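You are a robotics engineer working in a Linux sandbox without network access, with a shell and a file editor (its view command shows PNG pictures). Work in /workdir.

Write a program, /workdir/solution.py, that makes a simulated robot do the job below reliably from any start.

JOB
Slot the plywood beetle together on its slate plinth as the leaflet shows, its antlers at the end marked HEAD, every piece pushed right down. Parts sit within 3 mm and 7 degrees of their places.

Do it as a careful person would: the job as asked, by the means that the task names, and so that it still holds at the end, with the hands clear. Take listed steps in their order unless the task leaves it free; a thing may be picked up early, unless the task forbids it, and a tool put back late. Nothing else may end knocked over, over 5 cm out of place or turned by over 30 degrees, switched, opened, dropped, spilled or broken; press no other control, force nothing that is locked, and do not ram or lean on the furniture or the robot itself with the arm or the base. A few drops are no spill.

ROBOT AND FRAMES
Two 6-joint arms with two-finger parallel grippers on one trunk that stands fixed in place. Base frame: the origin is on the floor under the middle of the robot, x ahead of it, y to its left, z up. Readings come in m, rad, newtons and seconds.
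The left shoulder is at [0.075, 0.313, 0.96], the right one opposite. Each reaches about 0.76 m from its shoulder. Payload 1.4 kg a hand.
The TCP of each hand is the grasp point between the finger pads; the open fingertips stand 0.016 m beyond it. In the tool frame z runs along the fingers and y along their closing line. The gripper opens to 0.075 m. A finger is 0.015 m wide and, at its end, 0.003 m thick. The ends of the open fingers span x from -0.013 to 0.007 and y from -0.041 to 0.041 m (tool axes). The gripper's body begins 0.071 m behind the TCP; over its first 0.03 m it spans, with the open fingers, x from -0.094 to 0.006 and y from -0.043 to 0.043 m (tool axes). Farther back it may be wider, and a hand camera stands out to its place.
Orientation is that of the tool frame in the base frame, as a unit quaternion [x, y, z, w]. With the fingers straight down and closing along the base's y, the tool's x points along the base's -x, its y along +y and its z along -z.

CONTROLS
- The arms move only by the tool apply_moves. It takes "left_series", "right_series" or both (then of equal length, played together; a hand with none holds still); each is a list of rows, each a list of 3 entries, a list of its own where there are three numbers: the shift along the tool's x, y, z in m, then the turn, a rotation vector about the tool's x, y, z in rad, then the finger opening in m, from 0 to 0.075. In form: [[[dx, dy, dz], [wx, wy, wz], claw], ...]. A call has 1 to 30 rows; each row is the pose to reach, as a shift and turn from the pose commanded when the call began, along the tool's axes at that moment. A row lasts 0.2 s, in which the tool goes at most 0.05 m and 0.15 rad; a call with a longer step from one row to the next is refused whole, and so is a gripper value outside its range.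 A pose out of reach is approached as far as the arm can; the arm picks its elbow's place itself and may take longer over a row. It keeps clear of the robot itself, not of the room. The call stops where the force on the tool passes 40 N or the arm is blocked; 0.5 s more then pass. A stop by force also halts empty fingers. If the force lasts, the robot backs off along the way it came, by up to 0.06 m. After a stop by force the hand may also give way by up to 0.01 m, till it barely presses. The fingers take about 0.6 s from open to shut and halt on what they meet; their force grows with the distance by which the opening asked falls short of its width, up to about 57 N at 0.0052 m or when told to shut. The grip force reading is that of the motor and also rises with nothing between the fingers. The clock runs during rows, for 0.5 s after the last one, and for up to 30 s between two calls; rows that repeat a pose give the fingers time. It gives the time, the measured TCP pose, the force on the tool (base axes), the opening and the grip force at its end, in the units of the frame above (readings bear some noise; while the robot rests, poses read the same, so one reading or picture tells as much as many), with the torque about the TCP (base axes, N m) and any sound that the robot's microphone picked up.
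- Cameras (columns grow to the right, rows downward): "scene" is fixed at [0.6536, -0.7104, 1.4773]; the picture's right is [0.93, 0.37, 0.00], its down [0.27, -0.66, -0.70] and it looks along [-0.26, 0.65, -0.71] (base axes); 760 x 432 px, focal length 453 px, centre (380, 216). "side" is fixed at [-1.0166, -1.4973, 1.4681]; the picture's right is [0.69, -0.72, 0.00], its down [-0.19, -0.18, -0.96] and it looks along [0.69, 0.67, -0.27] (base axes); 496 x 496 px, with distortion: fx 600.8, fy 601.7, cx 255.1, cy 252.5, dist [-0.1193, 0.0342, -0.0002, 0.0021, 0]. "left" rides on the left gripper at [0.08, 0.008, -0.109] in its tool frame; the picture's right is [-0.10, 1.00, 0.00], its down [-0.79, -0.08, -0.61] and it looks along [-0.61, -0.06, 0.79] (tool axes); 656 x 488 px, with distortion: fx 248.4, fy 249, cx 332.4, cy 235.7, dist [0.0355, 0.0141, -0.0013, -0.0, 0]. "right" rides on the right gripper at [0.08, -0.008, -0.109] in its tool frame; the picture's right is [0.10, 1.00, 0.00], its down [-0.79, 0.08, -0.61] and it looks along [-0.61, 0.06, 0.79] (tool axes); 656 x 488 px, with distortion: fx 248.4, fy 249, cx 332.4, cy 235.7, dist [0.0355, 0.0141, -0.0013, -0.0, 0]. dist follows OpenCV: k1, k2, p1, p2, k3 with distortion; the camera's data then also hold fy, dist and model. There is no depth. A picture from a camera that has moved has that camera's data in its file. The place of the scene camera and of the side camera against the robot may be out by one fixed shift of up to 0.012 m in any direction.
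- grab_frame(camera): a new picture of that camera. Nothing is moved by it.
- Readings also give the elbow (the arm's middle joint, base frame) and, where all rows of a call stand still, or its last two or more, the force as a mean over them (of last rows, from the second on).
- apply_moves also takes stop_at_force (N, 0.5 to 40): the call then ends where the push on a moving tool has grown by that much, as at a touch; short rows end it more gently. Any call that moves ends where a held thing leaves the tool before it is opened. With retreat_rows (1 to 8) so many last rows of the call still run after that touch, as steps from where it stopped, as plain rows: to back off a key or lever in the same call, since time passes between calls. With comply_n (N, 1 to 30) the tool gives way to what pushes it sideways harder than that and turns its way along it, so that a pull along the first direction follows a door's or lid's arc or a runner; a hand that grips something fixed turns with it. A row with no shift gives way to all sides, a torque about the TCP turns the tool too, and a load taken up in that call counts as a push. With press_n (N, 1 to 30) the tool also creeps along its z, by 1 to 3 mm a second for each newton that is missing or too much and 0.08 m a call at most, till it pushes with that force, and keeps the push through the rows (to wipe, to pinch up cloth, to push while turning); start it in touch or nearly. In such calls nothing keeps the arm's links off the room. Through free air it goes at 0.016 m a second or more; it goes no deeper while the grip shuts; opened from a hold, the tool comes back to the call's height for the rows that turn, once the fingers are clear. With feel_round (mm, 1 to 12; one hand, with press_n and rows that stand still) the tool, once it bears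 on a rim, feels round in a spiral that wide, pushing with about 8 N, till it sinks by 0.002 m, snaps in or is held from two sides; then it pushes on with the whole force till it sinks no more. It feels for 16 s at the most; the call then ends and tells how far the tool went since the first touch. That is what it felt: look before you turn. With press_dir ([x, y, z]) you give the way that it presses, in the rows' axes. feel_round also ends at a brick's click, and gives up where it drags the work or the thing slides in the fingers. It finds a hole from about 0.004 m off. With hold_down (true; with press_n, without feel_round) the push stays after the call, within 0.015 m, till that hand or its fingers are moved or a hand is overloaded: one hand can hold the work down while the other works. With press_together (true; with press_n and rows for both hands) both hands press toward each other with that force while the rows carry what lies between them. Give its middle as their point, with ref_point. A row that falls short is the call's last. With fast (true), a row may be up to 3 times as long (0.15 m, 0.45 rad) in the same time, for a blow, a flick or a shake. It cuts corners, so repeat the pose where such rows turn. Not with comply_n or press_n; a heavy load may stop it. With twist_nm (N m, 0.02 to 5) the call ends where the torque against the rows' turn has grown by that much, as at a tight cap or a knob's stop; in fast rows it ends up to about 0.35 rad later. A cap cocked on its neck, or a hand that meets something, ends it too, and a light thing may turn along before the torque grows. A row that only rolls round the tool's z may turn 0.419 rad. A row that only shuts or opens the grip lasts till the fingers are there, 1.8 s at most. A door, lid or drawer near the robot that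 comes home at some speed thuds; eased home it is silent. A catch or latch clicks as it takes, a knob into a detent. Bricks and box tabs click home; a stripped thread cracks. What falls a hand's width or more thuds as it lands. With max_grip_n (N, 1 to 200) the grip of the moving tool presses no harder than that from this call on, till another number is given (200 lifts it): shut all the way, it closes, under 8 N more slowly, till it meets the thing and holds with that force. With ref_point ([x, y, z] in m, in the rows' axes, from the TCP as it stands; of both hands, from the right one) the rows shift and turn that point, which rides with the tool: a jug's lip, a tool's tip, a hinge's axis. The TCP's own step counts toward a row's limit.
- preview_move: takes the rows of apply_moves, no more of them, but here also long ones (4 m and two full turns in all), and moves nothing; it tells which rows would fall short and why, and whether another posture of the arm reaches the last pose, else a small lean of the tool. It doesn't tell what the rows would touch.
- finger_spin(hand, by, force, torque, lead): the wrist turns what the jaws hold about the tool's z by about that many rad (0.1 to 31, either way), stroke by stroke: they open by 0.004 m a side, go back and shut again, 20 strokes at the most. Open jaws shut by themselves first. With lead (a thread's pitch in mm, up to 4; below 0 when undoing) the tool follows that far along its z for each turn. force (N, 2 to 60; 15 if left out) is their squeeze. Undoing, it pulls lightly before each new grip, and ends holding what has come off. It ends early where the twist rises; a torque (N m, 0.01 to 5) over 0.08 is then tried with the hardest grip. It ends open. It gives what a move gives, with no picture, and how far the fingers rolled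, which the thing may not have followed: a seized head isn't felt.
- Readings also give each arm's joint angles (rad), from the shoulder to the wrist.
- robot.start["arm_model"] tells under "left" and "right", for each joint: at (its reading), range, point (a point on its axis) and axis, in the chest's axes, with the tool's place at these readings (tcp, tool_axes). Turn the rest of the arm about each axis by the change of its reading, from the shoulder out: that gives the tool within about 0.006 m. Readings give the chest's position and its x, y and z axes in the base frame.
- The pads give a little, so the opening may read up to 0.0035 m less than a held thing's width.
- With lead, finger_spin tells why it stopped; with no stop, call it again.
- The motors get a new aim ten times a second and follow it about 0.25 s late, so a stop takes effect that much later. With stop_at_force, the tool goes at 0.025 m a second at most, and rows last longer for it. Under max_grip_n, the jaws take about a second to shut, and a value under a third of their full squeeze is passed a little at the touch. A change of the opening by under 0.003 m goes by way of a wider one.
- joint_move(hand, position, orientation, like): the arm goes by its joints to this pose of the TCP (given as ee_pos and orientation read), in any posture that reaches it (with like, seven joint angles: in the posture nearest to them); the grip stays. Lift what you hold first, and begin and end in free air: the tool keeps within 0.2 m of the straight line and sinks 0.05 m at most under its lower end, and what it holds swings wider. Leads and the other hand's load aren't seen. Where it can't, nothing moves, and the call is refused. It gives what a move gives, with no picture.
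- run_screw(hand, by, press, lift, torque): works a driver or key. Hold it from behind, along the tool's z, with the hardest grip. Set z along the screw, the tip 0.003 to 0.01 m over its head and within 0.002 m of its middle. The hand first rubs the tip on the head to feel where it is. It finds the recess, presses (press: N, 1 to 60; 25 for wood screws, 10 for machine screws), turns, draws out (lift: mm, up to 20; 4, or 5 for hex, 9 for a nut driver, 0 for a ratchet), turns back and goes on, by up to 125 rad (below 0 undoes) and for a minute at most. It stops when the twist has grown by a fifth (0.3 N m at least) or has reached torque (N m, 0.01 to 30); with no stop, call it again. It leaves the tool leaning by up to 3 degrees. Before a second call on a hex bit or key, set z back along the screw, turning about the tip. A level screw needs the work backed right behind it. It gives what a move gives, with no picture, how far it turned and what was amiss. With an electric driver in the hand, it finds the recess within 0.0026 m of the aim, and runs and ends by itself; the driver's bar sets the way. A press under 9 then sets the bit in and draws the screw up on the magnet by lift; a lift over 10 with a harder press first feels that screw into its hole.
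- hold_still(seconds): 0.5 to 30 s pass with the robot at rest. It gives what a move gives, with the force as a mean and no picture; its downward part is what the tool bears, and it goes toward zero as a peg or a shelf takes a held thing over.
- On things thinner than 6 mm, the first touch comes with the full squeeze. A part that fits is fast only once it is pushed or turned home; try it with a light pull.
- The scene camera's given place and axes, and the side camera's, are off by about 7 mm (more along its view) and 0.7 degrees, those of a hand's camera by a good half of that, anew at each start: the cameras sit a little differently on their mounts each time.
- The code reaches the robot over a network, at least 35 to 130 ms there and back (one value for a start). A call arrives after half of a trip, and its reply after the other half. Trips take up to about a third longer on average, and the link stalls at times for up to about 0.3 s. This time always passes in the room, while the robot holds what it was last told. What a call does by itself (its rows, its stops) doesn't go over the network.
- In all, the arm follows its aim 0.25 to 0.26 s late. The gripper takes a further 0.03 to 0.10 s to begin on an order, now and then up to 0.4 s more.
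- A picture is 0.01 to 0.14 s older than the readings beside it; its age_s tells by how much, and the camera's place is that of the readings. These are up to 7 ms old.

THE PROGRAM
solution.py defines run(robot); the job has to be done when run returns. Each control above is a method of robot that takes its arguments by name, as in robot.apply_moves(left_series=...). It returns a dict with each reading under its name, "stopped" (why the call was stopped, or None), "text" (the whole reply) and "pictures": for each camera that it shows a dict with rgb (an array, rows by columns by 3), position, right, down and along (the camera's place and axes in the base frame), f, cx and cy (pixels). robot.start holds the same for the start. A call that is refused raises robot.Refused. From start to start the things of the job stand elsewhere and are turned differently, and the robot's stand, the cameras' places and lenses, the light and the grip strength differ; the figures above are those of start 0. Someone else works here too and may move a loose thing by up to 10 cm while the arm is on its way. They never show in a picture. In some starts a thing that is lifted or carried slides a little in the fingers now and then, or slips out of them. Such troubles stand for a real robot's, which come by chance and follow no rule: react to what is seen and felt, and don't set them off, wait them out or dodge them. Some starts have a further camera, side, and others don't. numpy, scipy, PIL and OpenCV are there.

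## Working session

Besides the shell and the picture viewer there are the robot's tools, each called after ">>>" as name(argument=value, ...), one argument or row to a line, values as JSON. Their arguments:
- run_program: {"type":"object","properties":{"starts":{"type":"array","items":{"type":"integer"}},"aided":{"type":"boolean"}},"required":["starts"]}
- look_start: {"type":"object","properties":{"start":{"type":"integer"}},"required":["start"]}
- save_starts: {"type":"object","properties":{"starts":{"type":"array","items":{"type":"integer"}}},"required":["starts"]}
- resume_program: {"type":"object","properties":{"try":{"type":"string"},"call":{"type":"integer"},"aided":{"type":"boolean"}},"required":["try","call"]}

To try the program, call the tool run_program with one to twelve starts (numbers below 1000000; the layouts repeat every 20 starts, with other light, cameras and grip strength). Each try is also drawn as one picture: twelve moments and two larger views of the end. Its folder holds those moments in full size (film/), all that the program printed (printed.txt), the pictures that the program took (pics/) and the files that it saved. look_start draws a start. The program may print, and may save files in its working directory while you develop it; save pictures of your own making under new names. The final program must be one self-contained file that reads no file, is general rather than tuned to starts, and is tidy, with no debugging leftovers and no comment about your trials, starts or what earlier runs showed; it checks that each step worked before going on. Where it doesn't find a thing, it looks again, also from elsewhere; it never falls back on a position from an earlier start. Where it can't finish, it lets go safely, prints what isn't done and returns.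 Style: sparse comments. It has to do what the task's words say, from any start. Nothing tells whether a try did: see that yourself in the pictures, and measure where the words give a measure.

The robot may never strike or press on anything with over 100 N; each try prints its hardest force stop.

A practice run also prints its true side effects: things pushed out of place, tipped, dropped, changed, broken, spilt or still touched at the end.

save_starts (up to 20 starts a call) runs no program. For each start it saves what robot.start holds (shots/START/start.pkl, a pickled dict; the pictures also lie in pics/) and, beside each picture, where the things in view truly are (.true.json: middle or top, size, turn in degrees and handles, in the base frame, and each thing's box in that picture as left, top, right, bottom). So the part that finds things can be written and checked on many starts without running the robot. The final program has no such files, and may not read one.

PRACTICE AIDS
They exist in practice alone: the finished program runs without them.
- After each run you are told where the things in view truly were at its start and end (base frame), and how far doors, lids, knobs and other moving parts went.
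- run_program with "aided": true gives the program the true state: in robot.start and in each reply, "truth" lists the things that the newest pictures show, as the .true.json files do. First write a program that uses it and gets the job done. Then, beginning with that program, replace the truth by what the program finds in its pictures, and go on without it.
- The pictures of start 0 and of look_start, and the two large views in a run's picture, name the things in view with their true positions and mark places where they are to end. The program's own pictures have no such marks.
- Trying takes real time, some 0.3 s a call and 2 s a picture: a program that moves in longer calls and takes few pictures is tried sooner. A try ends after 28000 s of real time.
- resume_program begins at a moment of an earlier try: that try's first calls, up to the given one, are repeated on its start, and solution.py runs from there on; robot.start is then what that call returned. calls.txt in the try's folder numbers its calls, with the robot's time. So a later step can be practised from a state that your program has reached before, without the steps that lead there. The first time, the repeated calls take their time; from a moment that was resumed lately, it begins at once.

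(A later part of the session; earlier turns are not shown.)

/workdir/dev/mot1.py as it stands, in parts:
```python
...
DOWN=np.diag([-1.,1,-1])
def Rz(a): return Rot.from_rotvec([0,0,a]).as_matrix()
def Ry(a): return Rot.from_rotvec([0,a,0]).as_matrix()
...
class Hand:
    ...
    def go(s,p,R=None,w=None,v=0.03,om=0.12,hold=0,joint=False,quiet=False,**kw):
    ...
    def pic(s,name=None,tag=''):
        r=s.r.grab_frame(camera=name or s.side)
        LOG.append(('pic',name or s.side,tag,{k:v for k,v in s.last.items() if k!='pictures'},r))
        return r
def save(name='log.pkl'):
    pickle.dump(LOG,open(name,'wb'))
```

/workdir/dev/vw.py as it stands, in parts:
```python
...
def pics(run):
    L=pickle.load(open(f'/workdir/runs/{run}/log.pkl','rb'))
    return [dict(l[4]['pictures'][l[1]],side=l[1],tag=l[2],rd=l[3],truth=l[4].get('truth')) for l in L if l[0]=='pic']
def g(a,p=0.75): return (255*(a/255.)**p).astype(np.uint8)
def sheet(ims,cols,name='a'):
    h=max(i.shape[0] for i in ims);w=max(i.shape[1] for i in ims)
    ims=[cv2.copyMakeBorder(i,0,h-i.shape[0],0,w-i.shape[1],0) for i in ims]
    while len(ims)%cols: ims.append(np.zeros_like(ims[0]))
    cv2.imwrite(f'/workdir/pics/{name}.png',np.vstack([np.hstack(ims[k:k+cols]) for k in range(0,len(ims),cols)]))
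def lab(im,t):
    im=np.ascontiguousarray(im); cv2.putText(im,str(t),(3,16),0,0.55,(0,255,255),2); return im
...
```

>>> run_program(
  starts=[11],
  aided=true,
)

```text
start 11: the program ran to its end; ended at 37 s after 25 calls; force stops 0; side effects: none; picture: runs/006_start11/film.png
truly, at the start (base frame, m): slate plinth middle [0.419, 0.044, 0.746], turned 26.0 degrees; leg arch middle [0.335, -0.225, 0.774], turned -90.0 degrees; leg arch middle [0.405, -0.225, 0.774], turned -90.0 degrees; leg arch middle [0.475, -0.225, 0.774], turned -90.0 degrees; beetle spine middle [0.55, -0.28, 0.778], turned -90.0 degrees; antlers middle [0.555, 0.37, 0.78], turned -90.0 degrees; head piece middle [0.36, 0.37, 0.765], turned -90.0 degrees; neck shield middle [0.49, 0.37, 0.768], turned -90.0 degrees; middle rib middle [0.335, 0.25, 0.769], turned -90.0 degrees; large rib middle [0.445, 0.25, 0.774], turned -90.0 degrees; large rib middle [0.5, 0.25, 0.774], turned -90.0 degrees; large rib middle [0.555, 0.25, 0.774], turned -90.0 degrees; middle rib middle [0.39, 0.25, 0.769], turned -90.0 degrees; tail rib middle [0.425, 0.37, 0.765], turned -90.0 degrees; wing case middle [0.405, -0.36, 0.769], turned -90.0 degrees; wing case middle [0.475, -0.36, 0.769], turned -90.0 degrees
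truly, at the end (base frame, m): slate plinth middle [0.419, 0.044, 0.746], turned 26.0 degrees; leg arch middle [0.335, -0.225, 0.774], turned -90.0 degrees; leg arch middle [0.407, -0.223, 0.78], turned -92.0 degrees; leg arch middle [0.475, -0.225, 0.774], turned -90.0 degrees; beetle spine middle [0.55, -0.28, 0.778], turned -90.0 degrees; antlers middle [0.555, 0.37, 0.78], turned -90.0 degrees; head piece middle [0.36, 0.37, 0.765], turned -90.0 degrees; neck shield middle [0.49, 0.37, 0.768], turned -90.0 degrees; middle rib middle [0.335, 0.25, 0.769], turned -90.0 degrees; large rib middle [0.445, 0.25, 0.774], turned -90.0 degrees; large rib middle [0.5, 0.25, 0.774], turned -90.0 degrees; large rib middle [0.555, 0.25, 0.774], turned -90.0 degrees; middle rib middle [0.39, 0.25, 0.769], turned -90.0 degrees; tail rib middle [0.425, 0.37, 0.765], turned -90.0 degrees; wing case middle [0.405, -0.36, 0.769], turned -90.0 degrees; wing case middle [0.475, -0.36, 0.769], turned -90.0 degrees
left t 2.2 cmd [0.3  0.42 0.93] err [-1.6  0.7  2.6] [ 0.69 -0.11  0.11] F [-1.0, -1.8, 1.0] w 0.0749 0.0
left t 5.8 cmd [0.37 0.16 0.88] err [-3.7  3.8 -0.3] [0.72 0.75 0.74] F [-5.8, 0.6, -0.2] w 0.0749 0.1
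right t 9.4 cmd [ 0.405 -0.225  0.87 ] err [0.6 1.8 4.6] [ 0.08 -0.41 -0.32] F [0.8, 0.9, 1.4] w 0.0351 0.1
right t 11.5 cmd [ 0.405 -0.225  0.793] err [1.8 2.3 5. ] [-0.   -0.49 -0.32] F [-0.2, 1.0, 2.7] w 0.0351 0.1
right t 14.3 cmd [ 0.405 -0.225  0.793] err [1.1 1.9 3.7] [-0.   -0.16  0.49] F [-1.3, -0.5, 2.4] w 0.0057 28.7
right t 16.4 cmd [ 0.405 -0.225  0.89 ] err [-2.9 -0.3 -7.2] [-0.41  1.05  0.65] F [-0.9, -0.6, -2.7] w 0.0057 28.4
right t 20.1 cmd [ 0.37 -0.06  0.9 ] err [ 0.4 -2.9  1.5] [ 0.23 -0.23  0.46] F [-5.2, -3.9, -1.4] w 0.0057 28.4
left t 22.0 cmd [ 0.37  -0.015  0.845] err [-2.6  7.2 -0.6] [0.54 0.87 0.61] F [-4.3, 5.5, 0.0] w 0.0749 0.2
left t 23.3 cmd [ 0.4   -0.015  0.845] err [-6.4  4.6 -2.3] [1.16 1.12 0.59] F [-6.2, 3.2, -0.7] w 0.0749 0.1
left t 24.7 cmd [ 0.34   -0.0195  0.845 ] err [ 5.1  5.2 -5.9] [0.87 0.63 1.32] F [5.7, -1.2, -1.2] w 0.0749 0.1
left t 26.6 cmd [0.37 0.14 0.88] err [-4.5  1.2 -8.3] [0.98 1.18 0.3 ] F [-0.4, -2.1, -4.6] w 0.0749 0.1
right t 29.9 cmd [ 0.405 -0.225  0.89 ] err [-0.3  2.3 -3.5] [-0.16  0.65 -0.16] F [6.9, 3.2, 0.6] w 0.0057 28.9
right t 31.3 cmd [ 0.405 -0.225  0.835] err [0.4 2.5 4.4] [ 0.08 -0.24 -0.16] F [-0.1, 0.8, 1.6] w 0.0057 29.4
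right t 33.8 cmd [ 0.405 -0.225  0.793] err [ 2.2  1.3 12.1] [-0.   -0.65 -0.32] F [-0.5, -0.1, 6.7] w 0.0057 29.0
right t 35.3 cmd [ 0.405 -0.225  0.793] err [1.7 1.6 7.1] [ 0.16 -0.81 -0.08] F [-0.2, -0.3, 3.4] w 0.0346 0.0
right t 36.9 cmd [ 0.405 -0.225  0.89 ] err [-3.  -1.4 -7.1] [-0.49  0.81 -0.16] F [-1.4, 0.5, -3.3] w 0.0346 0.0
```

```bash
cd /workdir; python3 -c "
import sys; sys.path.insert(0,'dev')
from vw import *
P=pics('006_start11');print(len(P))
sheet([lab(g(P[i]['rgb'][:330,:,::-1],.65),str(i)+P[i]['tag']) for i in range(9)],3)
"
```

```text
9
```

View /workdir/pics/a.png

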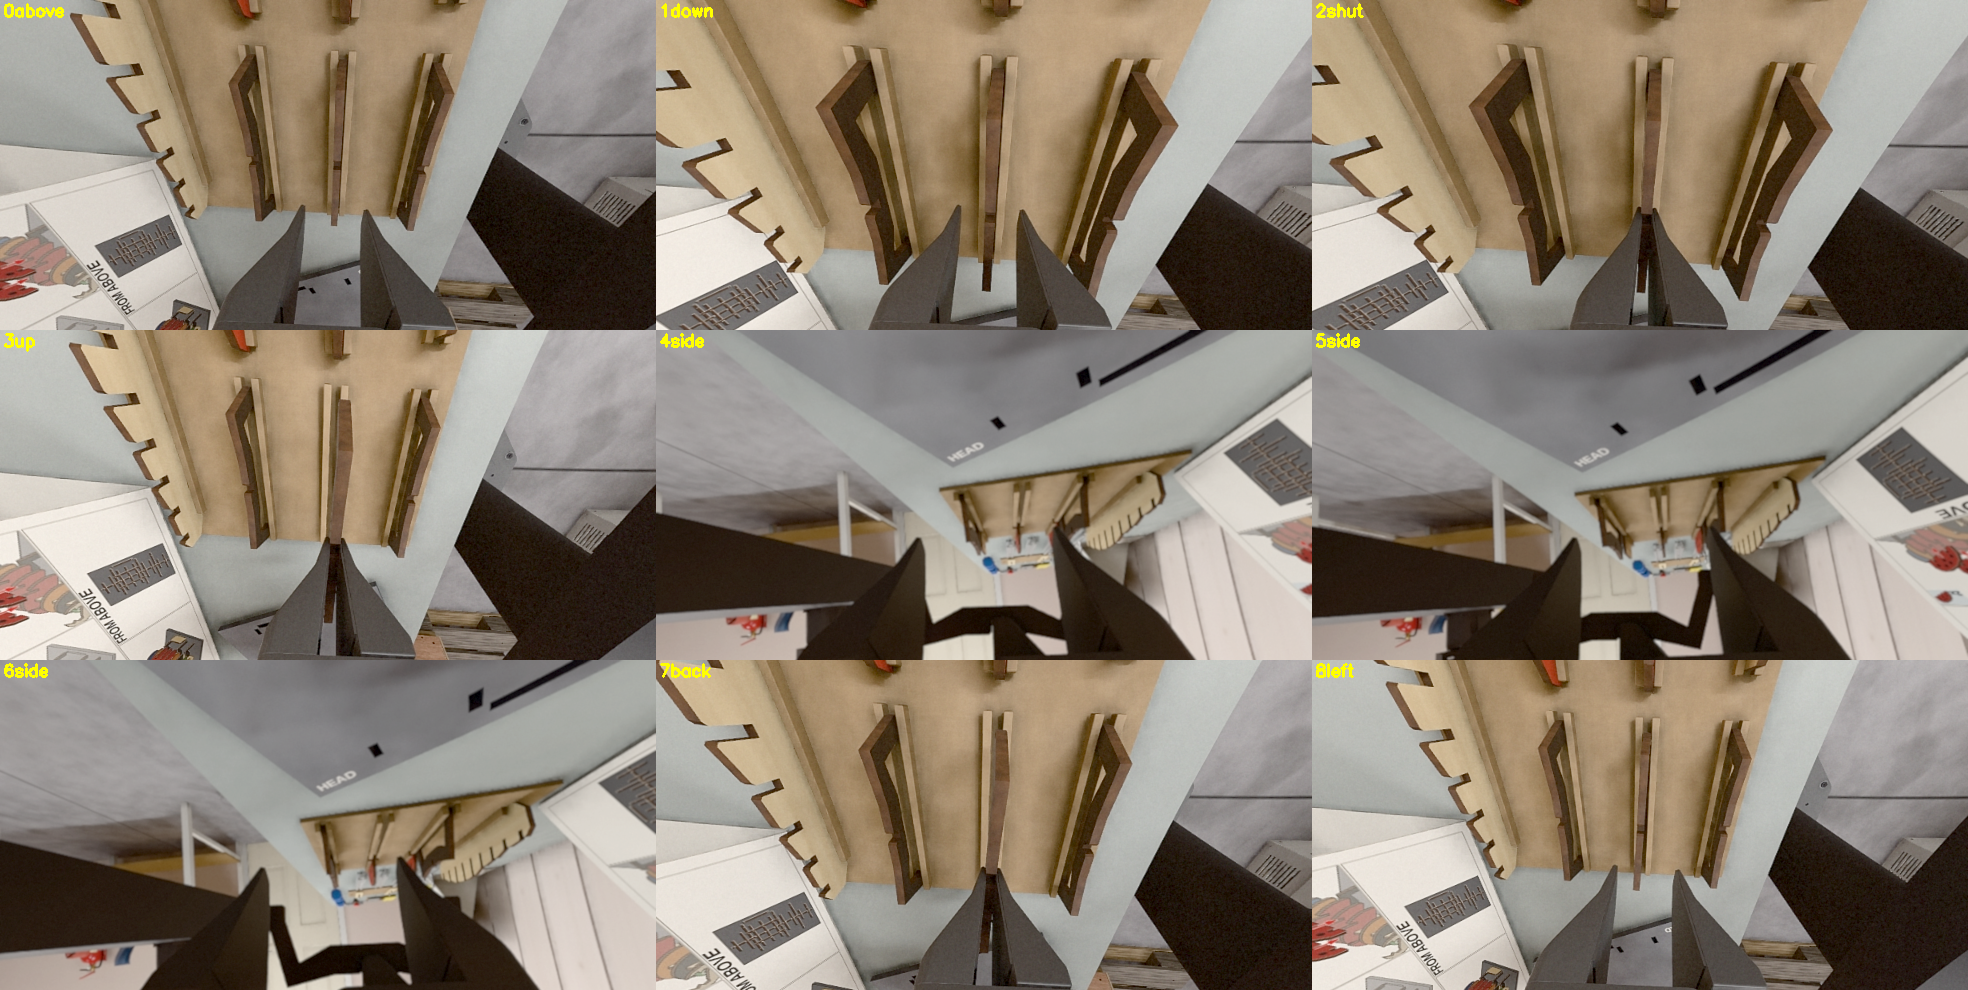

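```bash
cd /workdir; cat > solution.py <<'EOF'
import sys; sys.path.insert(0,'/workdir/dev')
from mot1 import *
def run(robot):
    h=Hand(robot,'right'); l=Hand(robot,'left')
    T=robot.start['truth']
    pl=[t for t in T if t['name']=='slate plinth'][0]['centre']; sp=[t for t in T if t['name']=='beetle spine'][0]['centre']
    ox,oy=sp[0]-.65,sp[1]+.28
    PARTS=dict(spine=(h,.65,-.28,.064),leg=(h,.505,-.225,.05),wing=(h,.505,-.36,.046),plate=(h,.435,-.36,.036),large=(l,.545,.25,.056),middle=(l,.49,.25,.047),neck=(l,.59,.37,.045),tail=(l,.525,.37,.038),head=(l,.46,.37,.038),antlers=(l,.655,.37,.036))
    job={.405:[('spine',0)],.392:[('leg',-.055),('wing',.075)],.426:[('plate',-.06),('large',.06)],.39:[('middle',-.085),('neck',0.0),('tail',.085)],.377:[('head',-.05),('antlers',.05)]}[pl[0]]
    def park(hand): 
        hand.go([hand.p[0],hand.p[1],0.9]); hand.go([.3,.38*(1 if hand is l else -1),.93],DOWN)
    park(l);park(h)
    for name,y in job:
        hand,px,py,ht=PARTS[name];px+=ox;py+=oy
        sg=1 if hand is h else -1
        R=Rz(sg*90*D)@DOWN
        hand.go([px,py,0.87],R,w=0.035,hold=1); hand.pic(tag='above')
        z=.746+ht-.004
        hand.go([px,py,z],R,v=0.015,hold=1); hand.pic(tag='down')
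        hand.go([px,py,z],R,w=0.0,hold=4,max_grip_n=30)
        hand.go([px,py,0.89],R,v=0.015); hand.pic(tag='up')
        R2=Ry(-35*D)@R
        b=np.array([pl[0]+.03,pl[1]+y,.756]); p=b-R2[:,2]*ht
        hand.go(p+[0,0,.08],R2,hold=1); hand.pic(tag='carry')
        hand.go(p,R2,v=.015)
        hand.go(p,R2,w=.03,hold=3)
        hand.go(p-R2[:,2]*.06,R2,v=.01)
        hand.go([pl[0],pl[1]+y*.5,.86],R,w=.075)
        for yaw,tilt,d,zz in ((sg*30,10,.05,.82),(sg*90,10,.05,.82),(sg*60,15,.055,.785),(sg*120,15,.055,.785),(sg*10,15,.055,.785)):
            c=np.array([pl[0],pl[1]+y,zz])+Rz(yaw*D)@[d,0,0]
            if hand.go(c,Rz(yaw*D)@Ry(-tilt*D)@DOWN,hold=1): hand.pic(tag='flat '+name)
        park(hand)
    save()
EOF
```

```text
(no output)
```

>>> run_program(
  starts=[3,14,15,18,6],
  aided=true,
)

```text
start 3: the program ran to its end; ended at 46 s after 29 calls; force stops 0; side effects: none; picture: runs/007_start3/film.png
truly, at the start (base frame, m): slate plinth middle [0.405, 0.01, 0.746], turned -100.0 degrees; leg arch middle [0.285, -0.225, 0.774], turned -90.0 degrees; leg arch middle [0.355, -0.225, 0.774], turned -90.0 degrees; leg arch middle [0.425, -0.225, 0.774], turned -90.0 degrees; beetle spine middle [0.5, -0.28, 0.778], turned -90.0 degrees; antlers middle [0.505, 0.37, 0.78], turned -90.0 degrees; head piece middle [0.31, 0.37, 0.765], turned -90.0 degrees; neck shield middle [0.44, 0.37, 0.768], turned -90.0 degrees; middle rib middle [0.285, 0.25, 0.769], turned -90.0 degrees; large rib middle [0.395, 0.25, 0.774], turned -90.0 degrees; large rib middle [0.45, 0.25, 0.774], turned -90.0 degrees; large rib middle [0.505, 0.25, 0.774], turned -90.0 degrees; middle rib middle [0.34, 0.25, 0.769], turned -90.0 degrees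; tail rib middle [0.375, 0.37, 0.765], turned -90.0 degrees; wing case middle [0.355, -0.36, 0.769], turned -90.0 degrees; wing case middle [0.425, -0.36, 0.769], turned -90.0 degrees
truly, at the end (base frame, m): slate plinth middle [0.405, 0.01, 0.746], turned -100.0 degrees; leg arch middle [0.285, -0.225, 0.774], turned -90.0 degrees; leg arch middle [0.355, -0.225, 0.774], turned -90.0 degrees; leg arch middle [0.425, -0.225, 0.774], turned -90.0 degrees; beetle spine middle [0.404, 0.004, 0.755], turned -90.0 degrees; antlers middle [0.505, 0.37, 0.78], turned -90.0 degrees; head piece middle [0.31, 0.37, 0.765], turned -90.0 degrees; neck shield middle [0.44, 0.37, 0.768], turned -90.0 degrees; middle rib middle [0.285, 0.25, 0.769], turned -90.0 degrees; large rib middle [0.395, 0.25, 0.774], turned -90.0 degrees; large rib middle [0.45, 0.25, 0.774], turned -90.0 degrees; large rib middle [0.505, 0.25, 0.774], turned -90.0 degrees; middle rib middle [0.34, 0.25, 0.769], turned -90.0 degrees; tail rib middle [0.375, 0.37, 0.765], turned -90.0 degrees; wing case middle [0.355, -0.36, 0.769], turned -90.0 degrees; wing case middle [0.425, -0.36, 0.769], turned -90.0 degrees
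left t 1.3 cmd [0.2447 0.4843 0.9   ] err [1.3 1.2 3.3] [ 0.23 -0.46 -0.12] F [1.3, 1.9, 3.6] w 0.075 0.0
left t 2.9 cmd [0.3  0.38 0.93] err [-2.5  2.  -2.9] [0.11 0.46 0.11] F [-5.3, 0.3, -3.3] w 0.075 0.1
right t 4.1 cmd [ 0.3178 -0.0999  0.9   ] err [0.6 1.4 4.7] [ 0.46 -0.57 -0.  ] F [0.1, 0.2, 3.1] w 0.075 0.0
right t 6.7 cmd [ 0.3  -0.38  0.93] err [-0.8  0.8 -1.6] [-0.46 -0.23  0.11] F [-2.8, 2.0, -1.4] w 0.075 0.0
right t 10.3 cmd [ 0.5  -0.28  0.87] err [ 0.3 -2.5  2.5] [ 0.24 -0.41 -0.65] F [-6.3, -0.8, 0.2] w 0.035 0.0
right t 12.2 cmd [ 0.5   -0.28   0.806] err [ 2.  -2.3  7. ] [ 0.24 -0.41 -0.65] F [-1.5, -1.0, 1.1] w 0.035 0.0
right t 15.1 cmd [ 0.5   -0.28   0.806] err [ 4.1 -2.   6.6] [ 0.08 -0.57  1.3 ] F [2.2, -0.3, 3.2] w 0.0056 32.4
right t 16.9 cmd [ 0.5  -0.28  0.89] err [ -2.7  -2.6 -11.3] [-0.08  1.38  0.32] F [1.6, -0.5, -3.1] w 0.0053 31.1
right t 20.0 cmd [0.3983 0.01   0.8884] err [-3.1 -2.9 -2.1] [-0.07  1.13  0.23] F [-2.2, -4.8, 0.2] w 0.0053 30.2
right t 21.9 cmd [0.3983 0.01   0.8084] err [0.3 1.8 5. ] [0.64 0.46 0.12] F [-0.6, 0.2, 2.7] w 0.0053 30.6
right t 23.4 cmd [0.3983 0.01   0.8084] err [0.7 2.  4.3] [0.9  0.36 0.11] F [-0.1, 1.6, 1.7] w 0.0302 0.3
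right t 25.2 cmd [0.3639 0.01   0.8576] err [ 1.6  1.3 -5.1] [0.24 0.62 0.33] F [4.7, 5.3, -1.7] w 0.0302 0.0
right t 27.0 cmd [0.405 0.01  0.86 ] err [-0.4  1.6  3.2] [ 0.24 -0.89 -0.32] F [-4.4, -3.9, 0.7] w 0.075 0.1
right t 29.6 cmd [0.4483 0.035  0.82  ] err [-1.4  3.3  6.9] [ 0.75 -0.16  0.69] F [-0.1, 0.4, 1.4] w 0.075 0.1
right t 32.3 cmd [0.405 0.06  0.82 ] err [ 2.6 -2.2 -7.7] [-0.75  0.27 -1.2 ] F [5.8, 5.9, -0.7] w 0.075 0.0
right t 34.2 cmd [0.4325 0.0576 0.785 ] err [-1.6  2.7  1.7] [0.11 0.27 0.78] F [3.9, 3.6, 0.3] w 0.075 0.0
right t 36.9 cmd [0.3775 0.0576 0.785 ] err [ 6.1 -2.3 -5.4] [-0.56 -0.69 -0.92] F [3.4, 2.2, -1.2] w 0.075 0.1
right t 41.0 cmd [0.4592 0.0196 0.785 ] err [-0.5  3.8  4.8] [ 0.44 -0.31  0.93] F [-2.0, -0.8, 1.3] w 0.075 0.1
right t 42.5 cmd [0.4592 0.0196 0.9   ] err [0.2 2.4 5.9] [ 0.96 -0.85  0.88] F [-5.9, -3.7, -1.8] w 0.075 0.1
right t 46.2 cmd [ 0.3  -0.38  0.93] err [ 3.2 -0.6 -1.4] [-0.23  0.11 -0.23] F [3.1, -0.5, 0.5] w 0.075 0.0

start 14: the program ran to its end; ended at 76 s after 45 calls; force stops 0; side effects: none; picture: runs/007_start14/film.png
truly, at the start (base frame, m): slate plinth middle [0.392, 0.005, 0.746], turned -93.0 degrees; leg arch middle [0.285, -0.225, 0.774], turned -90.0 degrees; leg arch middle [0.355, -0.225, 0.774], turned -90.0 degrees; leg arch middle [0.425, -0.225, 0.774], turned -90.0 degrees; beetle spine middle [0.5, -0.28, 0.778], turned -90.0 degrees; antlers middle [0.505, 0.37, 0.78], turned -90.0 degrees; head piece middle [0.31, 0.37, 0.765], turned -90.0 degrees; neck shield middle [0.44, 0.37, 0.768], turned -90.0 degrees; middle rib middle [0.285, 0.25, 0.769], turned -90.0 degrees; large rib middle [0.395, 0.25, 0.774], turned -90.0 degrees; large rib middle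 [0.45, 0.25, 0.774], turned -90.0 degrees; large rib middle [0.505, 0.25, 0.774], turned -90.0 degrees; middle rib middle [0.34, 0.25, 0.769], turned -90.0 degrees; tail rib middle [0.375, 0.37, 0.765], turned -90.0 degrees; wing case middle [0.355, -0.36, 0.769], turned -90.0 degrees; wing case middle [0.425, -0.36, 0.769], turned -90.0 degrees
truly, at the end (base frame, m): slate plinth middle [0.392, 0.005, 0.746], turned -93.0 degrees; leg arch middle [0.285, -0.225, 0.774], turned -90.0 degrees; leg arch middle [0.391, -0.053, 0.755], turned -90.0 degrees; leg arch middle [0.425, -0.225, 0.774], turned -90.0 degrees; beetle spine middle [0.5, -0.28, 0.778], turned -90.0 degrees; antlers middle [0.505, 0.37, 0.78], turned -90.0 degrees; head piece middle [0.31, 0.37, 0.765], turned -90.0 degrees; neck shield middle [0.44, 0.37, 0.768], turned -90.0 degrees; middle rib middle [0.285, 0.25, 0.769], turned -90.0 degrees; large rib middle [0.395, 0.25, 0.774], turned -90.0 degrees; large rib middle [0.45, 0.25, 0.774], turned -90.0 degrees; large rib middle [0.505, 0.25, 0.774], turned -90.0 degrees; middle rib middle [0.34, 0.25, 0.769], turned -90.0 degrees; tail rib middle [0.375, 0.37, 0.765], turned -90.0 degrees; wing case middle [0.396, 0.063, 0.755], turned -93.0 degrees; wing case middle [0.425, -0.36, 0.769], turned -90.0 degrees
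] err [0.4 2.9 4.8] [0.67 0.38 0.3 ] F [-0.5, -0.2, 2.1] w 0.0296 0.0
right t 26.0 cmd [ 0.3589 -0.05    0.8461] err [ 1.5  2.3 -4.1] [0.36 0.69 0.2 ] F [4.6, 2.3, -3.1] w 0.0296 0.0
right t 27.8 cmd [ 0.392  -0.0225  0.86  ] err [-0.3  0.2  4. ] [ 0.16 -0.65 -0.16] F [-6.1, -6.4, -1.1] w 0.0749 0.1
right t 30.5 cmd [ 0.4353 -0.025   0.82  ] err [0.1 3.6 7.4] [ 0.62 -0.19  0.9 ] F [0.8, 1.1, 2.2] w 0.0749 0.1
right t 33.3 cmd [0.392 0.    0.82 ] err [-0.3 -2.  -6.2] [-0.67  0.3  -0.62] F [1.0, 0.1, -0.9] w 0.0749 0.0
right t 35.3 cmd [ 0.4195 -0.0024  0.785 ] err [-1.8  2.   5.5] [0.21 0.07 0.86] F [-2.3, -0.2, 2.1] w 0.0749 0.0
right t 38.1 cmd [ 0.3645 -0.0024  0.785 ] err [ 4.1 -2.4 -4. ] [-0.46 -0.35 -0.69] F [5.2, 3.0, -0.9] w 0.0749 0.1
right t 42.3 cmd [ 0.4462 -0.0404  0.785 ] err [-0.5  2.5  3.1] [ 0.33 -0.21  0.8 ] F [1.3, 1.5, 0.6] w 0.0749 0.1
right t 43.9 cmd [ 0.4462 -0.0404  0.9   ] err [ -2.    0.3 -11.5] [-0.46  0.99  0.72] F [-2.3, -1.9, -2.8] w 0.0749 0.0
right t 47.2 cmd [ 0.3  -0.38  0.93] err [ 1.8 -1.2 -2.9] [-0.11  0.   -0.34] F [1.7, 0.2, -0.4] w 0.0749 0.0
right t 50.8 cmd [ 0.355 -0.36   0.87 ] err [-0.2 -0.6  3.9] [-0.   -0.32 -0.81] F [1.2, 0.0, 1.2] w 0.0351 0.1
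right t 53.0 cmd [ 0.355 -0.36   0.788] err [ 1.7 -0.5  3.1] [-0.   -0.49 -0.65] F [1.3, -0.9, 2.3] w 0.0351 0.1
right t 55.8 cmd [ 0.355 -0.36   0.788] err [ 1.5 -0.4  1. ] [ 0.08 -0.24 -0.16] F [-2.3, -0.4, 3.1] w 0.0055 28.3
right t 57.9 cmd [ 0.355 -0.36   0.89 ] err [-2.6  0.4 -7. ] [0.08 0.73 0.08] F [0.7, -1.2, -2.7] w 0.0055 27.6
right t 61.9 cmd [0.3956 0.08   0.8737] err [0.1 0.7 2.2] [0.37 0.28 0.46] F [-3.2, -8.3, -0.4] w 0.0055 27.6
right t 63.9 cmd [0.3956 0.08   0.7937] err [0.8 3.4 7.9] [0.6  0.2  0.53] F [-2.6, -3.5, 3.8] w 0.0055 27.6
right t 65.5 cmd [0.3956 0.08   0.7937] err [0.9 3.2 7.9] [0.62 0.18 0.45] F [0.3, 1.2, 1.4] w 0.0304 0.0
right t 67.4 cmd [0.3612 0.08   0.8428] err [ 1.5  0.8 -6.6] [-0.02  0.87  0.33] F [4.0, 7.0, -2.0] w 0.0304 0.2
right t 69.2 cmd [0.392  0.0425 0.86  ] err [-0.3  0.7  4.8] [ 0.08 -0.73 -0.32] F [-9.4, -10.9, -1.2] w 0.0749 0.0
UNREACHABLE [0.4353 0.105  0.82  ]
UNREACHABLE [0.392 0.13  0.82 ]
UNREACHABLE [0.4195 0.1276 0.785 ]
right t 71.2 cmd [0.3645 0.1276 0.785 ] err [ 1.9 -1.5  3.8] [-0.05 -0.32 -0.71] F [0.0, 0.8, 1.4] w 0.0749 0.1
UNREACHABLE [0.4462 0.0896 0.785 ]
UNREACHABLE [0.3645 0.1276 0.9   ]
right t 75.7 cmd [ 0.3  -0.38  0.93] err [ 0.4  1.4 -1.9] [ 0.46 -0.34  0.57] F [-5.3, 2.4, -2.7] w 0.0749 0.2

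start 15: the program ran to its end; ended at 88 s after 54 calls; force stops 0; side effects: none; picture: runs/007_start15/film.png
truly, at the start (base frame, m): slate plinth middle [0.426, 0.015, 0.746], turned -88.0 degrees; leg arch middle [0.335, -0.225, 0.774], turned -90.0 degrees; leg arch middle [0.405, -0.225, 0.774], turned -90.0 degrees; leg arch middle [0.475, -0.225, 0.774], turned -90.0 degrees; beetle spine middle [0.55, -0.28, 0.778], turned -90.0 degrees; antlers middle [0.555, 0.37, 0.78], turned -90.0 degrees; head piece middle [0.36, 0.37, 0.765], turned -90.0 degrees; neck shield middle [0.49, 0.37, 0.768], turned -90.0 degrees; middle rib middle [0.335, 0.25, 0.769], turned -90.0 degrees; large rib middle [0.445, 0.25, 0.774], turned -90.0 degrees; large rib middle [0.5, 0.25, 0.774], turned -90.0 degrees; large rib middle [0.555, 0.25, 0.774], turned -90.0 degrees; middle rib middle [0.39, 0.25, 0.769], turned -90.0 degrees; tail rib middle [0.425, 0.37, 0.765], turned -90.0 degrees; wing case middle [0.405, -0.36, 0.769], turned -90.0 degrees; wing case middle [0.475, -0.36, 0.769], turned -90.0 degrees
truly, at the end (base frame, m): slate plinth middle [0.426, 0.015, 0.746], turned -88.0 degrees; leg arch middle [0.335, -0.225, 0.774], turned -90.0 degrees; leg arch middle [0.405, -0.225, 0.774], turned -90.0 degrees; leg arch middle [0.475, -0.225, 0.774], turned -90.0 degrees; beetle spine middle [0.55, -0.28, 0.778], turned -90.0 degrees; antlers middle [0.555, 0.37, 0.78], turned -90.0 degrees; head piece middle [0.36, 0.37, 0.765], turned -90.0 degrees; neck shield middle [0.49, 0.37, 0.768], turned -90.0 degrees; middle rib middle [0.335, 0.25, 0.769], turned -90.0 degrees; large rib middle [0.418, 0.065, 0.755], turned -89.0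 degrees; large rib middle [0.5, 0.25, 0.774], turned -90.0 degrees; large rib middle [0.555, 0.25, 0.774], turned -90.0 degrees; middle rib middle [0.39, 0.25, 0.769], turned -90.0 degrees; tail rib middle [0.425, 0.37, 0.765], turned -90.0 degrees; wing case middle [0.405, -0.36, 0.769], turned -90.0 degrees; wing case middle [0.475, -0.36, 0.769], turned -90.0 degrees
 -0.15  0.52] F [6.9, 4.7, 1.2] w 0.075 0.1
right t 34.8 cmd [0.426 0.005 0.82 ] err [ 1.  -2.9 -7.7] [-0.76  0.38 -0.62] F [-0.6, -1.6, -0.4] w 0.075 0.1
right t 36.8 cmd [0.4535 0.0026 0.785 ] err [-1.3  3.8  5.2] [ 0.45 -0.06  0.66] F [-5.1, -3.7, 2.4] w 0.075 0.1
right t 39.6 cmd [0.3985 0.0026 0.785 ] err [ 1.9 -2.1 -6.8] [-0.75  0.08 -0.72] F [4.1, 2.1, -2.2] w 0.075 0.1
right t 43.8 cmd [ 0.4802 -0.0354  0.785 ] err [-1.5  2.6  3.2] [ 0.79 -0.05  0.75] F [-8.0, -5.8, 0.3] w 0.075 0.1
right t 45.3 cmd [ 0.4802 -0.0354  0.9   ] err [ -4.    1.  -11.4] [-0.14  1.49  0.65] F [-4.0, -2.0, -2.8] w 0.075 0.0
right t 48.6 cmd [ 0.3  -0.38  0.93] err [ 2.6  1.6 -1.6] [-0.11 -0.23 -0.23] F [-1.8, 2.3, -1.0] w 0.075 0.0
left t 52.2 cmd [0.445 0.25  0.87 ] err [-2.5  1.7  1.6] [-0.    0.16  0.65] F [-4.9, 1.8, 0.3] w 0.035 0.1
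left t 54.2 cmd [0.445 0.25  0.798] err [ 2.7 -0.3  5. ] [-0.08 -0.41  0.65] F [0.1, 0.3, 1.5] w 0.035 0.1
left t 57.1 cmd [0.445 0.25  0.798] err [-0.6  0.1  3.8] [-0.    0.32 -0.65] F [2.3, -0.4, 2.7] w 0.0053 31.6
left t 59.2 cmd [0.445 0.25  0.89 ] err [-1.6  1.  -9. ] [ 0.16  1.13 -0.16] F [-0.3, -1.0, -2.6] w 0.0053 31.4
left t 61.4 cmd [0.4239 0.075  0.8819] err [ 0.7 -2.   2.5] [-0.59 -0.05 -0.27] F [-0.3, -0.7, 1.7] w 0.0053 30.9
left t 63.3 cmd [0.4239 0.075  0.8019] err [ 0.6 -1.8  4.3] [-0.44  0.1  -0.22] F [-0.4, -0.2, 2.8] w 0.005 31.5
left t 65.0 cmd [0.4239 0.075  0.8019] err [ 0.7 -1.6  4.3] [-0.44  0.1  -0.22] F [-0.3, 0.7, 1.8] w 0.0302 0.1
left t 66.8 cmd [0.3895 0.075  0.851 ] err [ 2.2 -1.9 -3. ] [-0.18  0.36 -0.23] F [3.4, -2.1, -2.7] w 0.03 0.1
left t 68.6 cmd [0.426 0.045 0.86 ] err [-1.5 -0.7  4.4] [ 0.24 -0.41  0.16] F [-6.8, 5.3, -1.7] w 0.0745 0.1
left t 71.3 cmd [0.4693 0.05   0.82  ] err [ 0.3 -3.8  7.6] [-0.56 -0.32 -0.67] F [5.5, -4.6, 1.2] w 0.0745 0.0
left t 74.0 cmd [0.426 0.025 0.82 ] err [ 2.4  1.3 -6.3] [0.67 0.12 0.48] F [8.8, -6.1, -1.1] w 0.0745 0.1
left t 76.0 cmd [0.4535 0.0274 0.785 ] err [ 0.3 -3.7  7.9] [-0.57 -0.24 -0.49] F [0.4, 0.2, 1.3] w 0.0745 0.1
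left t 78.8 cmd [0.3985 0.0274 0.785 ] err [ 2.2  1.  -6.5] [ 0.38 -0.02  0.5 ] F [2.9, -3.6, -1.7] w 0.0745 0.1
left t 82.9 cmd [0.4802 0.0654 0.785 ] err [-1.8 -3.   3.9] [-0.48 -0.19 -0.59] F [-5.9, 2.9, -0.1] w 0.0745 0.1
left t 84.5 cmd [0.4802 0.0654 0.9   ] err [ -4.   -1.3 -12.8] [ 0.48  1.46 -0.6 ] F [-1.6, 0.8, -3.0] w 0.0745 0.0
left t 87.7 cmd [0.3  0.38 0.93] err [ 4.2  1.1 -0.3] [ 0.34 -0.57  0.34] F [3.8, 1.2, 0.0] w 0.0745 0.1

start 18: the program ran to its end; ended at 122 s after 72 calls; force stops 0; side effects: none; picture: runs/007_start18/film.png
truly, at the start (base frame, m): slate plinth middle [0.39, 0.008, 0.746], turned -93.0 degrees; leg arch middle [0.335, -0.225, 0.774], turned -90.0 degrees; leg arch middle [0.405, -0.225, 0.774], turned -90.0 degrees; leg arch middle [0.475, -0.225, 0.774], turned -90.0 degrees; beetle spine middle [0.55, -0.28, 0.778], turned -90.0 degrees; antlers middle [0.555, 0.37, 0.78], turned -90.0 degrees; head piece middle [0.36, 0.37, 0.765], turned -90.0 degrees; neck shield middle [0.49, 0.37, 0.768], turned -90.0 degrees; middle rib middle [0.335, 0.25, 0.769], turned -90.0 degrees; large rib middle [0.445, 0.25, 0.774], turned -90.0 degrees; large rib middle [0.5, 0.25, 0.774], turned -90.0 degrees; large rib middle [0.555, 0.25, 0.774], turned -90.0 degrees; middle rib middle [0.39, 0.25, 0.769], turned -90.0 degrees; tail rib middle [0.425, 0.37, 0.765], turned -90.0 degrees; wing case middle [0.405, -0.36, 0.769], turned -90.0 degrees; wing case middle [0.475, -0.36, 0.769], turned -90.0 degrees
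truly, at the end (base frame, m): slate plinth middle [0.39, 0.008, 0.746], turned -93.0 degrees; leg arch middle [0.335, -0.225, 0.774], turned -90.0 degrees; leg arch middle [0.405, -0.225, 0.774], turned -90.0 degrees; leg arch middle [0.475, -0.225, 0.774], turned -90.0 degrees; beetle spine middle [0.55, -0.28, 0.778], turned -90.0 degrees; antlers middle [0.555, 0.37, 0.78], turned -90.0 degrees; head piece middle [0.36, 0.37, 0.765], turned -90.0 degrees; neck shield middle [0.396, 0.0, 0.755], turned -94.0 degrees; middle rib middle [0.335, 0.25, 0.769], turned -90.0 degrees; large rib middle [0.445, 0.25, 0.774], turned -90.0 degrees; large rib middle [0.5, 0.25, 0.774], turned -90.0 degrees; large rib middle [0.555, 0.25, 0.774], turned -90.0 degrees; middle rib middle [0.4, -0.083, 0.755], turned -96.0 degrees; tail rib middle [0.404, 0.09, 0.755], turned -96.0 degrees; wing case middle [0.405, -0.36, 0.769], turned -90.0 degrees; wing case middle [0.475, -0.36, 0.769], turned -90.0 degrees
-0.7 ] F [0.8, 0.2, 1.8] w 0.0749 0.1
left t 67.0 cmd [ 0.39  -0.042  0.82 ] err [ 1.1  3.1 -8.3] [0.84 0.17 0.96] F [4.7, -4.8, -1.7] w 0.0749 0.0
left t 69.0 cmd [ 0.4175 -0.0396  0.785 ] err [ 1.3 -4.9  7.6] [-0.66 -0.48 -0.88] F [0.3, -1.5, 2.1] w 0.0749 0.1
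left t 71.8 cmd [ 0.3625 -0.0396  0.785 ] err [ 2.5  2.2 -7.3] [0.39 0.   0.65] F [4.9, -4.2, -1.8] w 0.0749 0.0
left t 76.0 cmd [ 0.4442 -0.0016  0.785 ] err [-1.4 -2.8  3.6] [-0.48 -0.42 -0.7 ] F [-5.2, 3.0, 0.8] w 0.0749 0.0
left t 77.6 cmd [ 0.4442 -0.0016  0.9   ] err [ -5.3   1.2 -11.3] [ 0.66  1.11 -0.45] F [-0.9, -0.3, -3.0] w 0.0749 0.1
left t 81.0 cmd [0.3  0.38 0.93] err [ 0.4  0.5 -0.1] [0.23 0.23 0.11] F [-0.5, 0.3, -0.7] w 0.0749 0.0
left t 84.7 cmd [0.425 0.37  0.87 ] err [-5.9 -0.3  0. ] [-0.    0.65  0.65] F [-4.9, 0.3, 0.7] w 0.035 0.0
left t 86.9 cmd [0.425 0.37  0.78 ] err [2.5 0.7 5.9] [ 0.   -0.49  0.49] F [0.1, 0.1, 1.2] w 0.035 0.1
left t 89.9 cmd [0.425 0.37  0.78 ] err [-3.   0.5  3.8] [-0.    0.65  0.81] F [-1.0, -1.0, 2.2] w 0.0053 29.0
left t 92.1 cmd [0.425 0.37  0.89 ] err [-4.1  0.8 -6.3] [-0.16  1.13  0.49] F [-1.5, -1.5, -3.2] w 0.0053 29.2
left t 95.1 cmd [0.3982 0.093  0.8671] err [-3.1  4.  -4.2] [ 0.07  0.87 -0.49] F [-2.8, 2.9, 0.9] w 0.0053 29.5
left t 97.1 cmd [0.3982 0.093  0.7871] err [ 2.8 -2.1  3.3] [-0.57 -0.08 -0.35] F [-1.1, 0.8, 3.1] w 0.0053 28.9
left t 98.8 cmd [0.3982 0.093  0.7871] err [ 2.7 -2.   3.3] [-0.59 -0.05 -0.27] F [0.2, 0.1, 2.5] w 0.0304 0.0
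left t 100.6 cmd [0.3638 0.093  0.8363] err [ 2.5 -1.7 -2.3] [-0.28  0.46 -0.17] F [2.0, -0.2, -0.9] w 0.0304 0.0
left t 102.5 cmd [0.39   0.0505 0.86  ] err [-1.4 -1.2  3. ] [ 0.08 -0.4   0.4 ] F [-7.8, 6.4, -0.6] w 0.0749 0.1
left t 105.1 cmd [0.4333 0.068  0.82  ] err [ 0.2 -2.2  6. ] [-0.32 -0.39 -0.87] F [-0.6, -0.4, 2.0] w 0.0749 0.0
left t 107.9 cmd [0.39  0.043 0.82 ] err [ 3.5  1.7 -5. ] [ 0.59 -0.25  0.84] F [5.1, -3.4, -1.4] w 0.0749 0.1
left t 109.9 cmd [0.4175 0.0454 0.785 ] err [ 1.7 -3.5  7.8] [-0.61 -0.36 -0.74] F [-1.2, 0.2, 2.5] w 0.0749 0.1
left t 112.8 cmd [0.3625 0.0454 0.785 ] err [ 2.9  1.8 -4.9] [0.49 0.06 0.64] F [2.9, -1.4, -1.2] w 0.0749 0.0
left t 117.0 cmd [0.4442 0.0834 0.785 ] err [-1.3 -2.5  2. ] [-0.47 -0.31 -0.7 ] F [-4.3, 3.5, 0.1] w 0.0749 0.1
left t 118.6 cmd [0.4442 0.0834 0.9   ] err [ -1.7  -2.9 -10.7] [ 0.36  1.36 -0.61] F [-4.8, 3.4, -3.3] w 0.0749 0.1
left t 121.6 cmd [0.3  0.38 0.93] err [ 3.8 -0.8 -2.6] [ 0.23 -0.34  0.34] F [6.0, 0.7, 1.1] w 0.0749 0.1

start 6: the program ran to its end; ended at 89 s after 54 calls; force stops 0; side effects: none; picture: runs/007_start6/film.png
truly, at the start (base frame, m): slate plinth middle [0.377, 0.069, 0.746], turned -87.0 degrees; leg arch middle [0.285, -0.175, 0.774], turned -90.0 degrees; leg arch middle [0.355, -0.175, 0.774], turned -90.0 degrees; leg arch middle [0.425, -0.175, 0.774], turned -90.0 degrees; beetle spine middle [0.5, -0.23, 0.778], turned -90.0 degrees; antlers middle [0.505, 0.42, 0.78], turned -90.0 degrees; head piece middle [0.31, 0.42, 0.765], turned -90.0 degrees; neck shield middle [0.44, 0.42, 0.768], turned -90.0 degrees; middle rib middle [0.285, 0.3, 0.769], turned -90.0 degrees; large rib middle [0.395, 0.3, 0.774], turned -90.0 degrees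; large rib middle [0.45, 0.3, 0.774], turned -90.0 degrees; large rib middle [0.505, 0.3, 0.774], turned -90.0 degrees; middle rib middle [0.34, 0.3, 0.769], turned -90.0 degrees; tail rib middle [0.375, 0.42, 0.765], turned -90.0 degrees; wing case middle [0.355, -0.31, 0.769], turned -90.0 degrees; wing case middle [0.425, -0.31, 0.769], turned -90.0 degrees
truly, at the end (base frame, m): slate plinth middle [0.377, 0.069, 0.746], turned -87.0 degrees; leg arch middle [0.285, -0.175, 0.774], turned -90.0 degrees; leg arch middle [0.355, -0.175, 0.774], turned -90.0 degrees; leg arch middle [0.425, -0.175, 0.774], turned -90.0 degrees; beetle spine middle [0.5, -0.23, 0.778], turned -90.0 degrees; antlers middle [0.374, 0.113, 0.755], turned -96.0 degrees; head piece middle [0.386, 0.012, 0.755], turned -95.0 degrees; neck shield middle [0.44, 0.42, 0.768], turned -90.0 degrees; middle rib middle [0.285, 0.3, 0.769], turned -90.0 degrees; large rib middle [0.395, 0.3, 0.774], turned -90.0 degrees; large rib middle [0.45, 0.3, 0.774], turned -90.0 degrees; large rib middle [0.505, 0.3, 0.774], turned -90.0 degrees; middle rib middle [0.34, 0.3, 0.769], turned -90.0 degrees; tail rib middle [0.375, 0.42, 0.765], turned -90.0 degrees; wing case middle [0.355, -0.31, 0.769], turned -90.0 degrees; wing case middle [0.425, -0.31, 0.769], turned -90.0 degrees
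[-0.26  0.31 -0.76] F [-6.4, 5.1, -1.0] w 0.0749 0.0
left t 34.7 cmd [ 0.377 -0.031  0.82 ] err [ 2.7  2.  -5.8] [ 0.83 -0.18  0.75] F [5.5, -4.8, 0.1] w 0.0749 0.0
left t 36.7 cmd [ 0.4045 -0.0286  0.785 ] err [-1.2 -4.9  8.3] [-0.78 -0.4  -0.64] F [-4.2, 1.4, 2.6] w 0.0749 0.1
left t 39.5 cmd [ 0.3495 -0.0286  0.785 ] err [ 2.4  1.9 -5.4] [ 0.3  -0.31  0.69] F [4.2, -3.9, -1.7] w 0.0749 0.0
left t 43.7 cmd [0.4312 0.0094 0.785 ] err [-1.6 -3.5  5.3] [-0.84 -0.63 -0.76] F [-4.2, 3.7, 0.7] w 0.0749 0.2
left t 45.2 cmd [0.4312 0.0094 0.9   ] err [-2.2 -2.  -9.6] [ 0.33  0.89 -0.73] F [-6.0, 4.0, -3.6] w 0.0749 0.1
left t 48.6 cmd [0.3  0.38 0.93] err [ 2.1  2.2 -2.8] [ 0.34 -0.23  0.  ] F [3.1, -0.1, -0.6] w 0.0749 0.1
left t 52.3 cmd [0.505 0.42  0.87 ] err [-0.5  2.3  5.2] [ 0.24 -0.73  0.4 ] F [6.4, 0.8, 1.1] w 0.0349 0.1
left t 54.7 cmd [0.505 0.42  0.778] err [4.2 2.6 8. ] [ 0.16 -0.97  0.32] F [0.0, 0.6, 2.2] w 0.0349 0.0
left t 57.6 cmd [0.505 0.42  0.778] err [-3.8  2.   4.3] [0.16 0.65 1.62] F [-4.8, -0.6, 0.7] w 0.0053 27.7
left t 59.9 cmd [0.505 0.42  0.89 ] err [ -4.2  -0.9 -13.1] [-0.49  1.3   0.97] F [-5.8, -0.4, -3.7] w 0.0052 27.4
left t 63.0 cmd [0.3864 0.119  0.8655] err [ 1.2 -1.6  4.1] [-0.32 -0.08 -0.61] F [0.9, 1.2, 1.2] w 0.0052 27.5
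left t 65.0 cmd [0.3864 0.119  0.7855] err [ 2.3 -1.7  2.1] [-0.49 -0.15 -0.33] F [0.7, -0.5, 3.3] w 0.0052 27.7
left t 66.6 cmd [0.3864 0.119  0.7855] err [ 2.5 -1.2  2.1] [-0.49 -0.15 -0.33] F [-0.4, -0.1, 1.0] w 0.0302 0.2
left t 68.4 cmd [0.3519 0.119  0.8346] err [ 3.1 -1.7 -1.8] [-0.34  0.2  -0.28] F [2.8, -2.0, -2.1] w 0.0302 0.0
left t 70.3 cmd [0.377 0.094 0.86 ] err [-1.4  1.2  1.6] [-0.16 -0.97  0.32] F [-5.7, 3.8, -1.0] w 0.0745 0.0
left t 72.9 cmd [0.4203 0.094  0.82  ] err [ 1.8 -3.6  7.1] [-0.74 -0.63 -0.89] F [0.9, -0.9, 0.9] w 0.0745 0.0
left t 75.7 cmd [0.377 0.069 0.82 ] err [ 1.8  3.1 -4.9] [ 0.67 -0.02  0.65] F [2.0, -0.6, -0.9] w 0.0745 0.1
left t 77.6 cmd [0.4045 0.0714 0.785 ] err [ 0.8 -3.7  6.9] [-0.62 -0.64 -0.86] F [-1.0, 0.0, 1.9] w 0.0745 0.0
left t 80.4 cmd [0.3495 0.0714 0.785 ] err [ 2.5  1.8 -4.5] [ 0.57 -0.29  0.77] F [3.5, -3.2, -1.7] w 0.0745 0.1
left t 84.6 cmd [0.4312 0.1094 0.785 ] err [-1.  -2.   2.2] [-0.58 -0.65 -0.95] F [-4.9, 1.1, 0.5] w 0.0745 0.0
left t 86.1 cmd [0.4312 0.1094 0.9   ] err [-4.4 -0.1 -8.7] [ 0.21  0.9  -0.63] F [-4.5, 1.8, -2.9] w 0.0745 0.1
left t 89.0 cmd [0.3  0.38 0.93] err [ 2.   0.4 -2.6] [0.11 0.   0.23] F [4.0, -0.3, 0.4] w 0.0745 0.1
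```

```bash
cd /workdir; cat > dev/t2.py <<'EOF'
import sys; sys.path.insert(0,'/workdir/dev')
from vw import *
ims=[]
for run,idx in (('007_start3',[5,6,7]),('007_start14',[5,6,13]),('007_start15',[5,6,15]),('007_start18',[-5,-4,-13]),('007_start6',[-4,-3,-13])):
    P=pics(run)
    for i in idx: ims.append(lab(g(P[i]['rgb'][:260,:,::-1],.7),run[4:]+' %d '%(i%len(P))+P[i]['tag']))
sheet(ims,3)
EOF
python3 dev/t2.py
```

```text
(no output)
```

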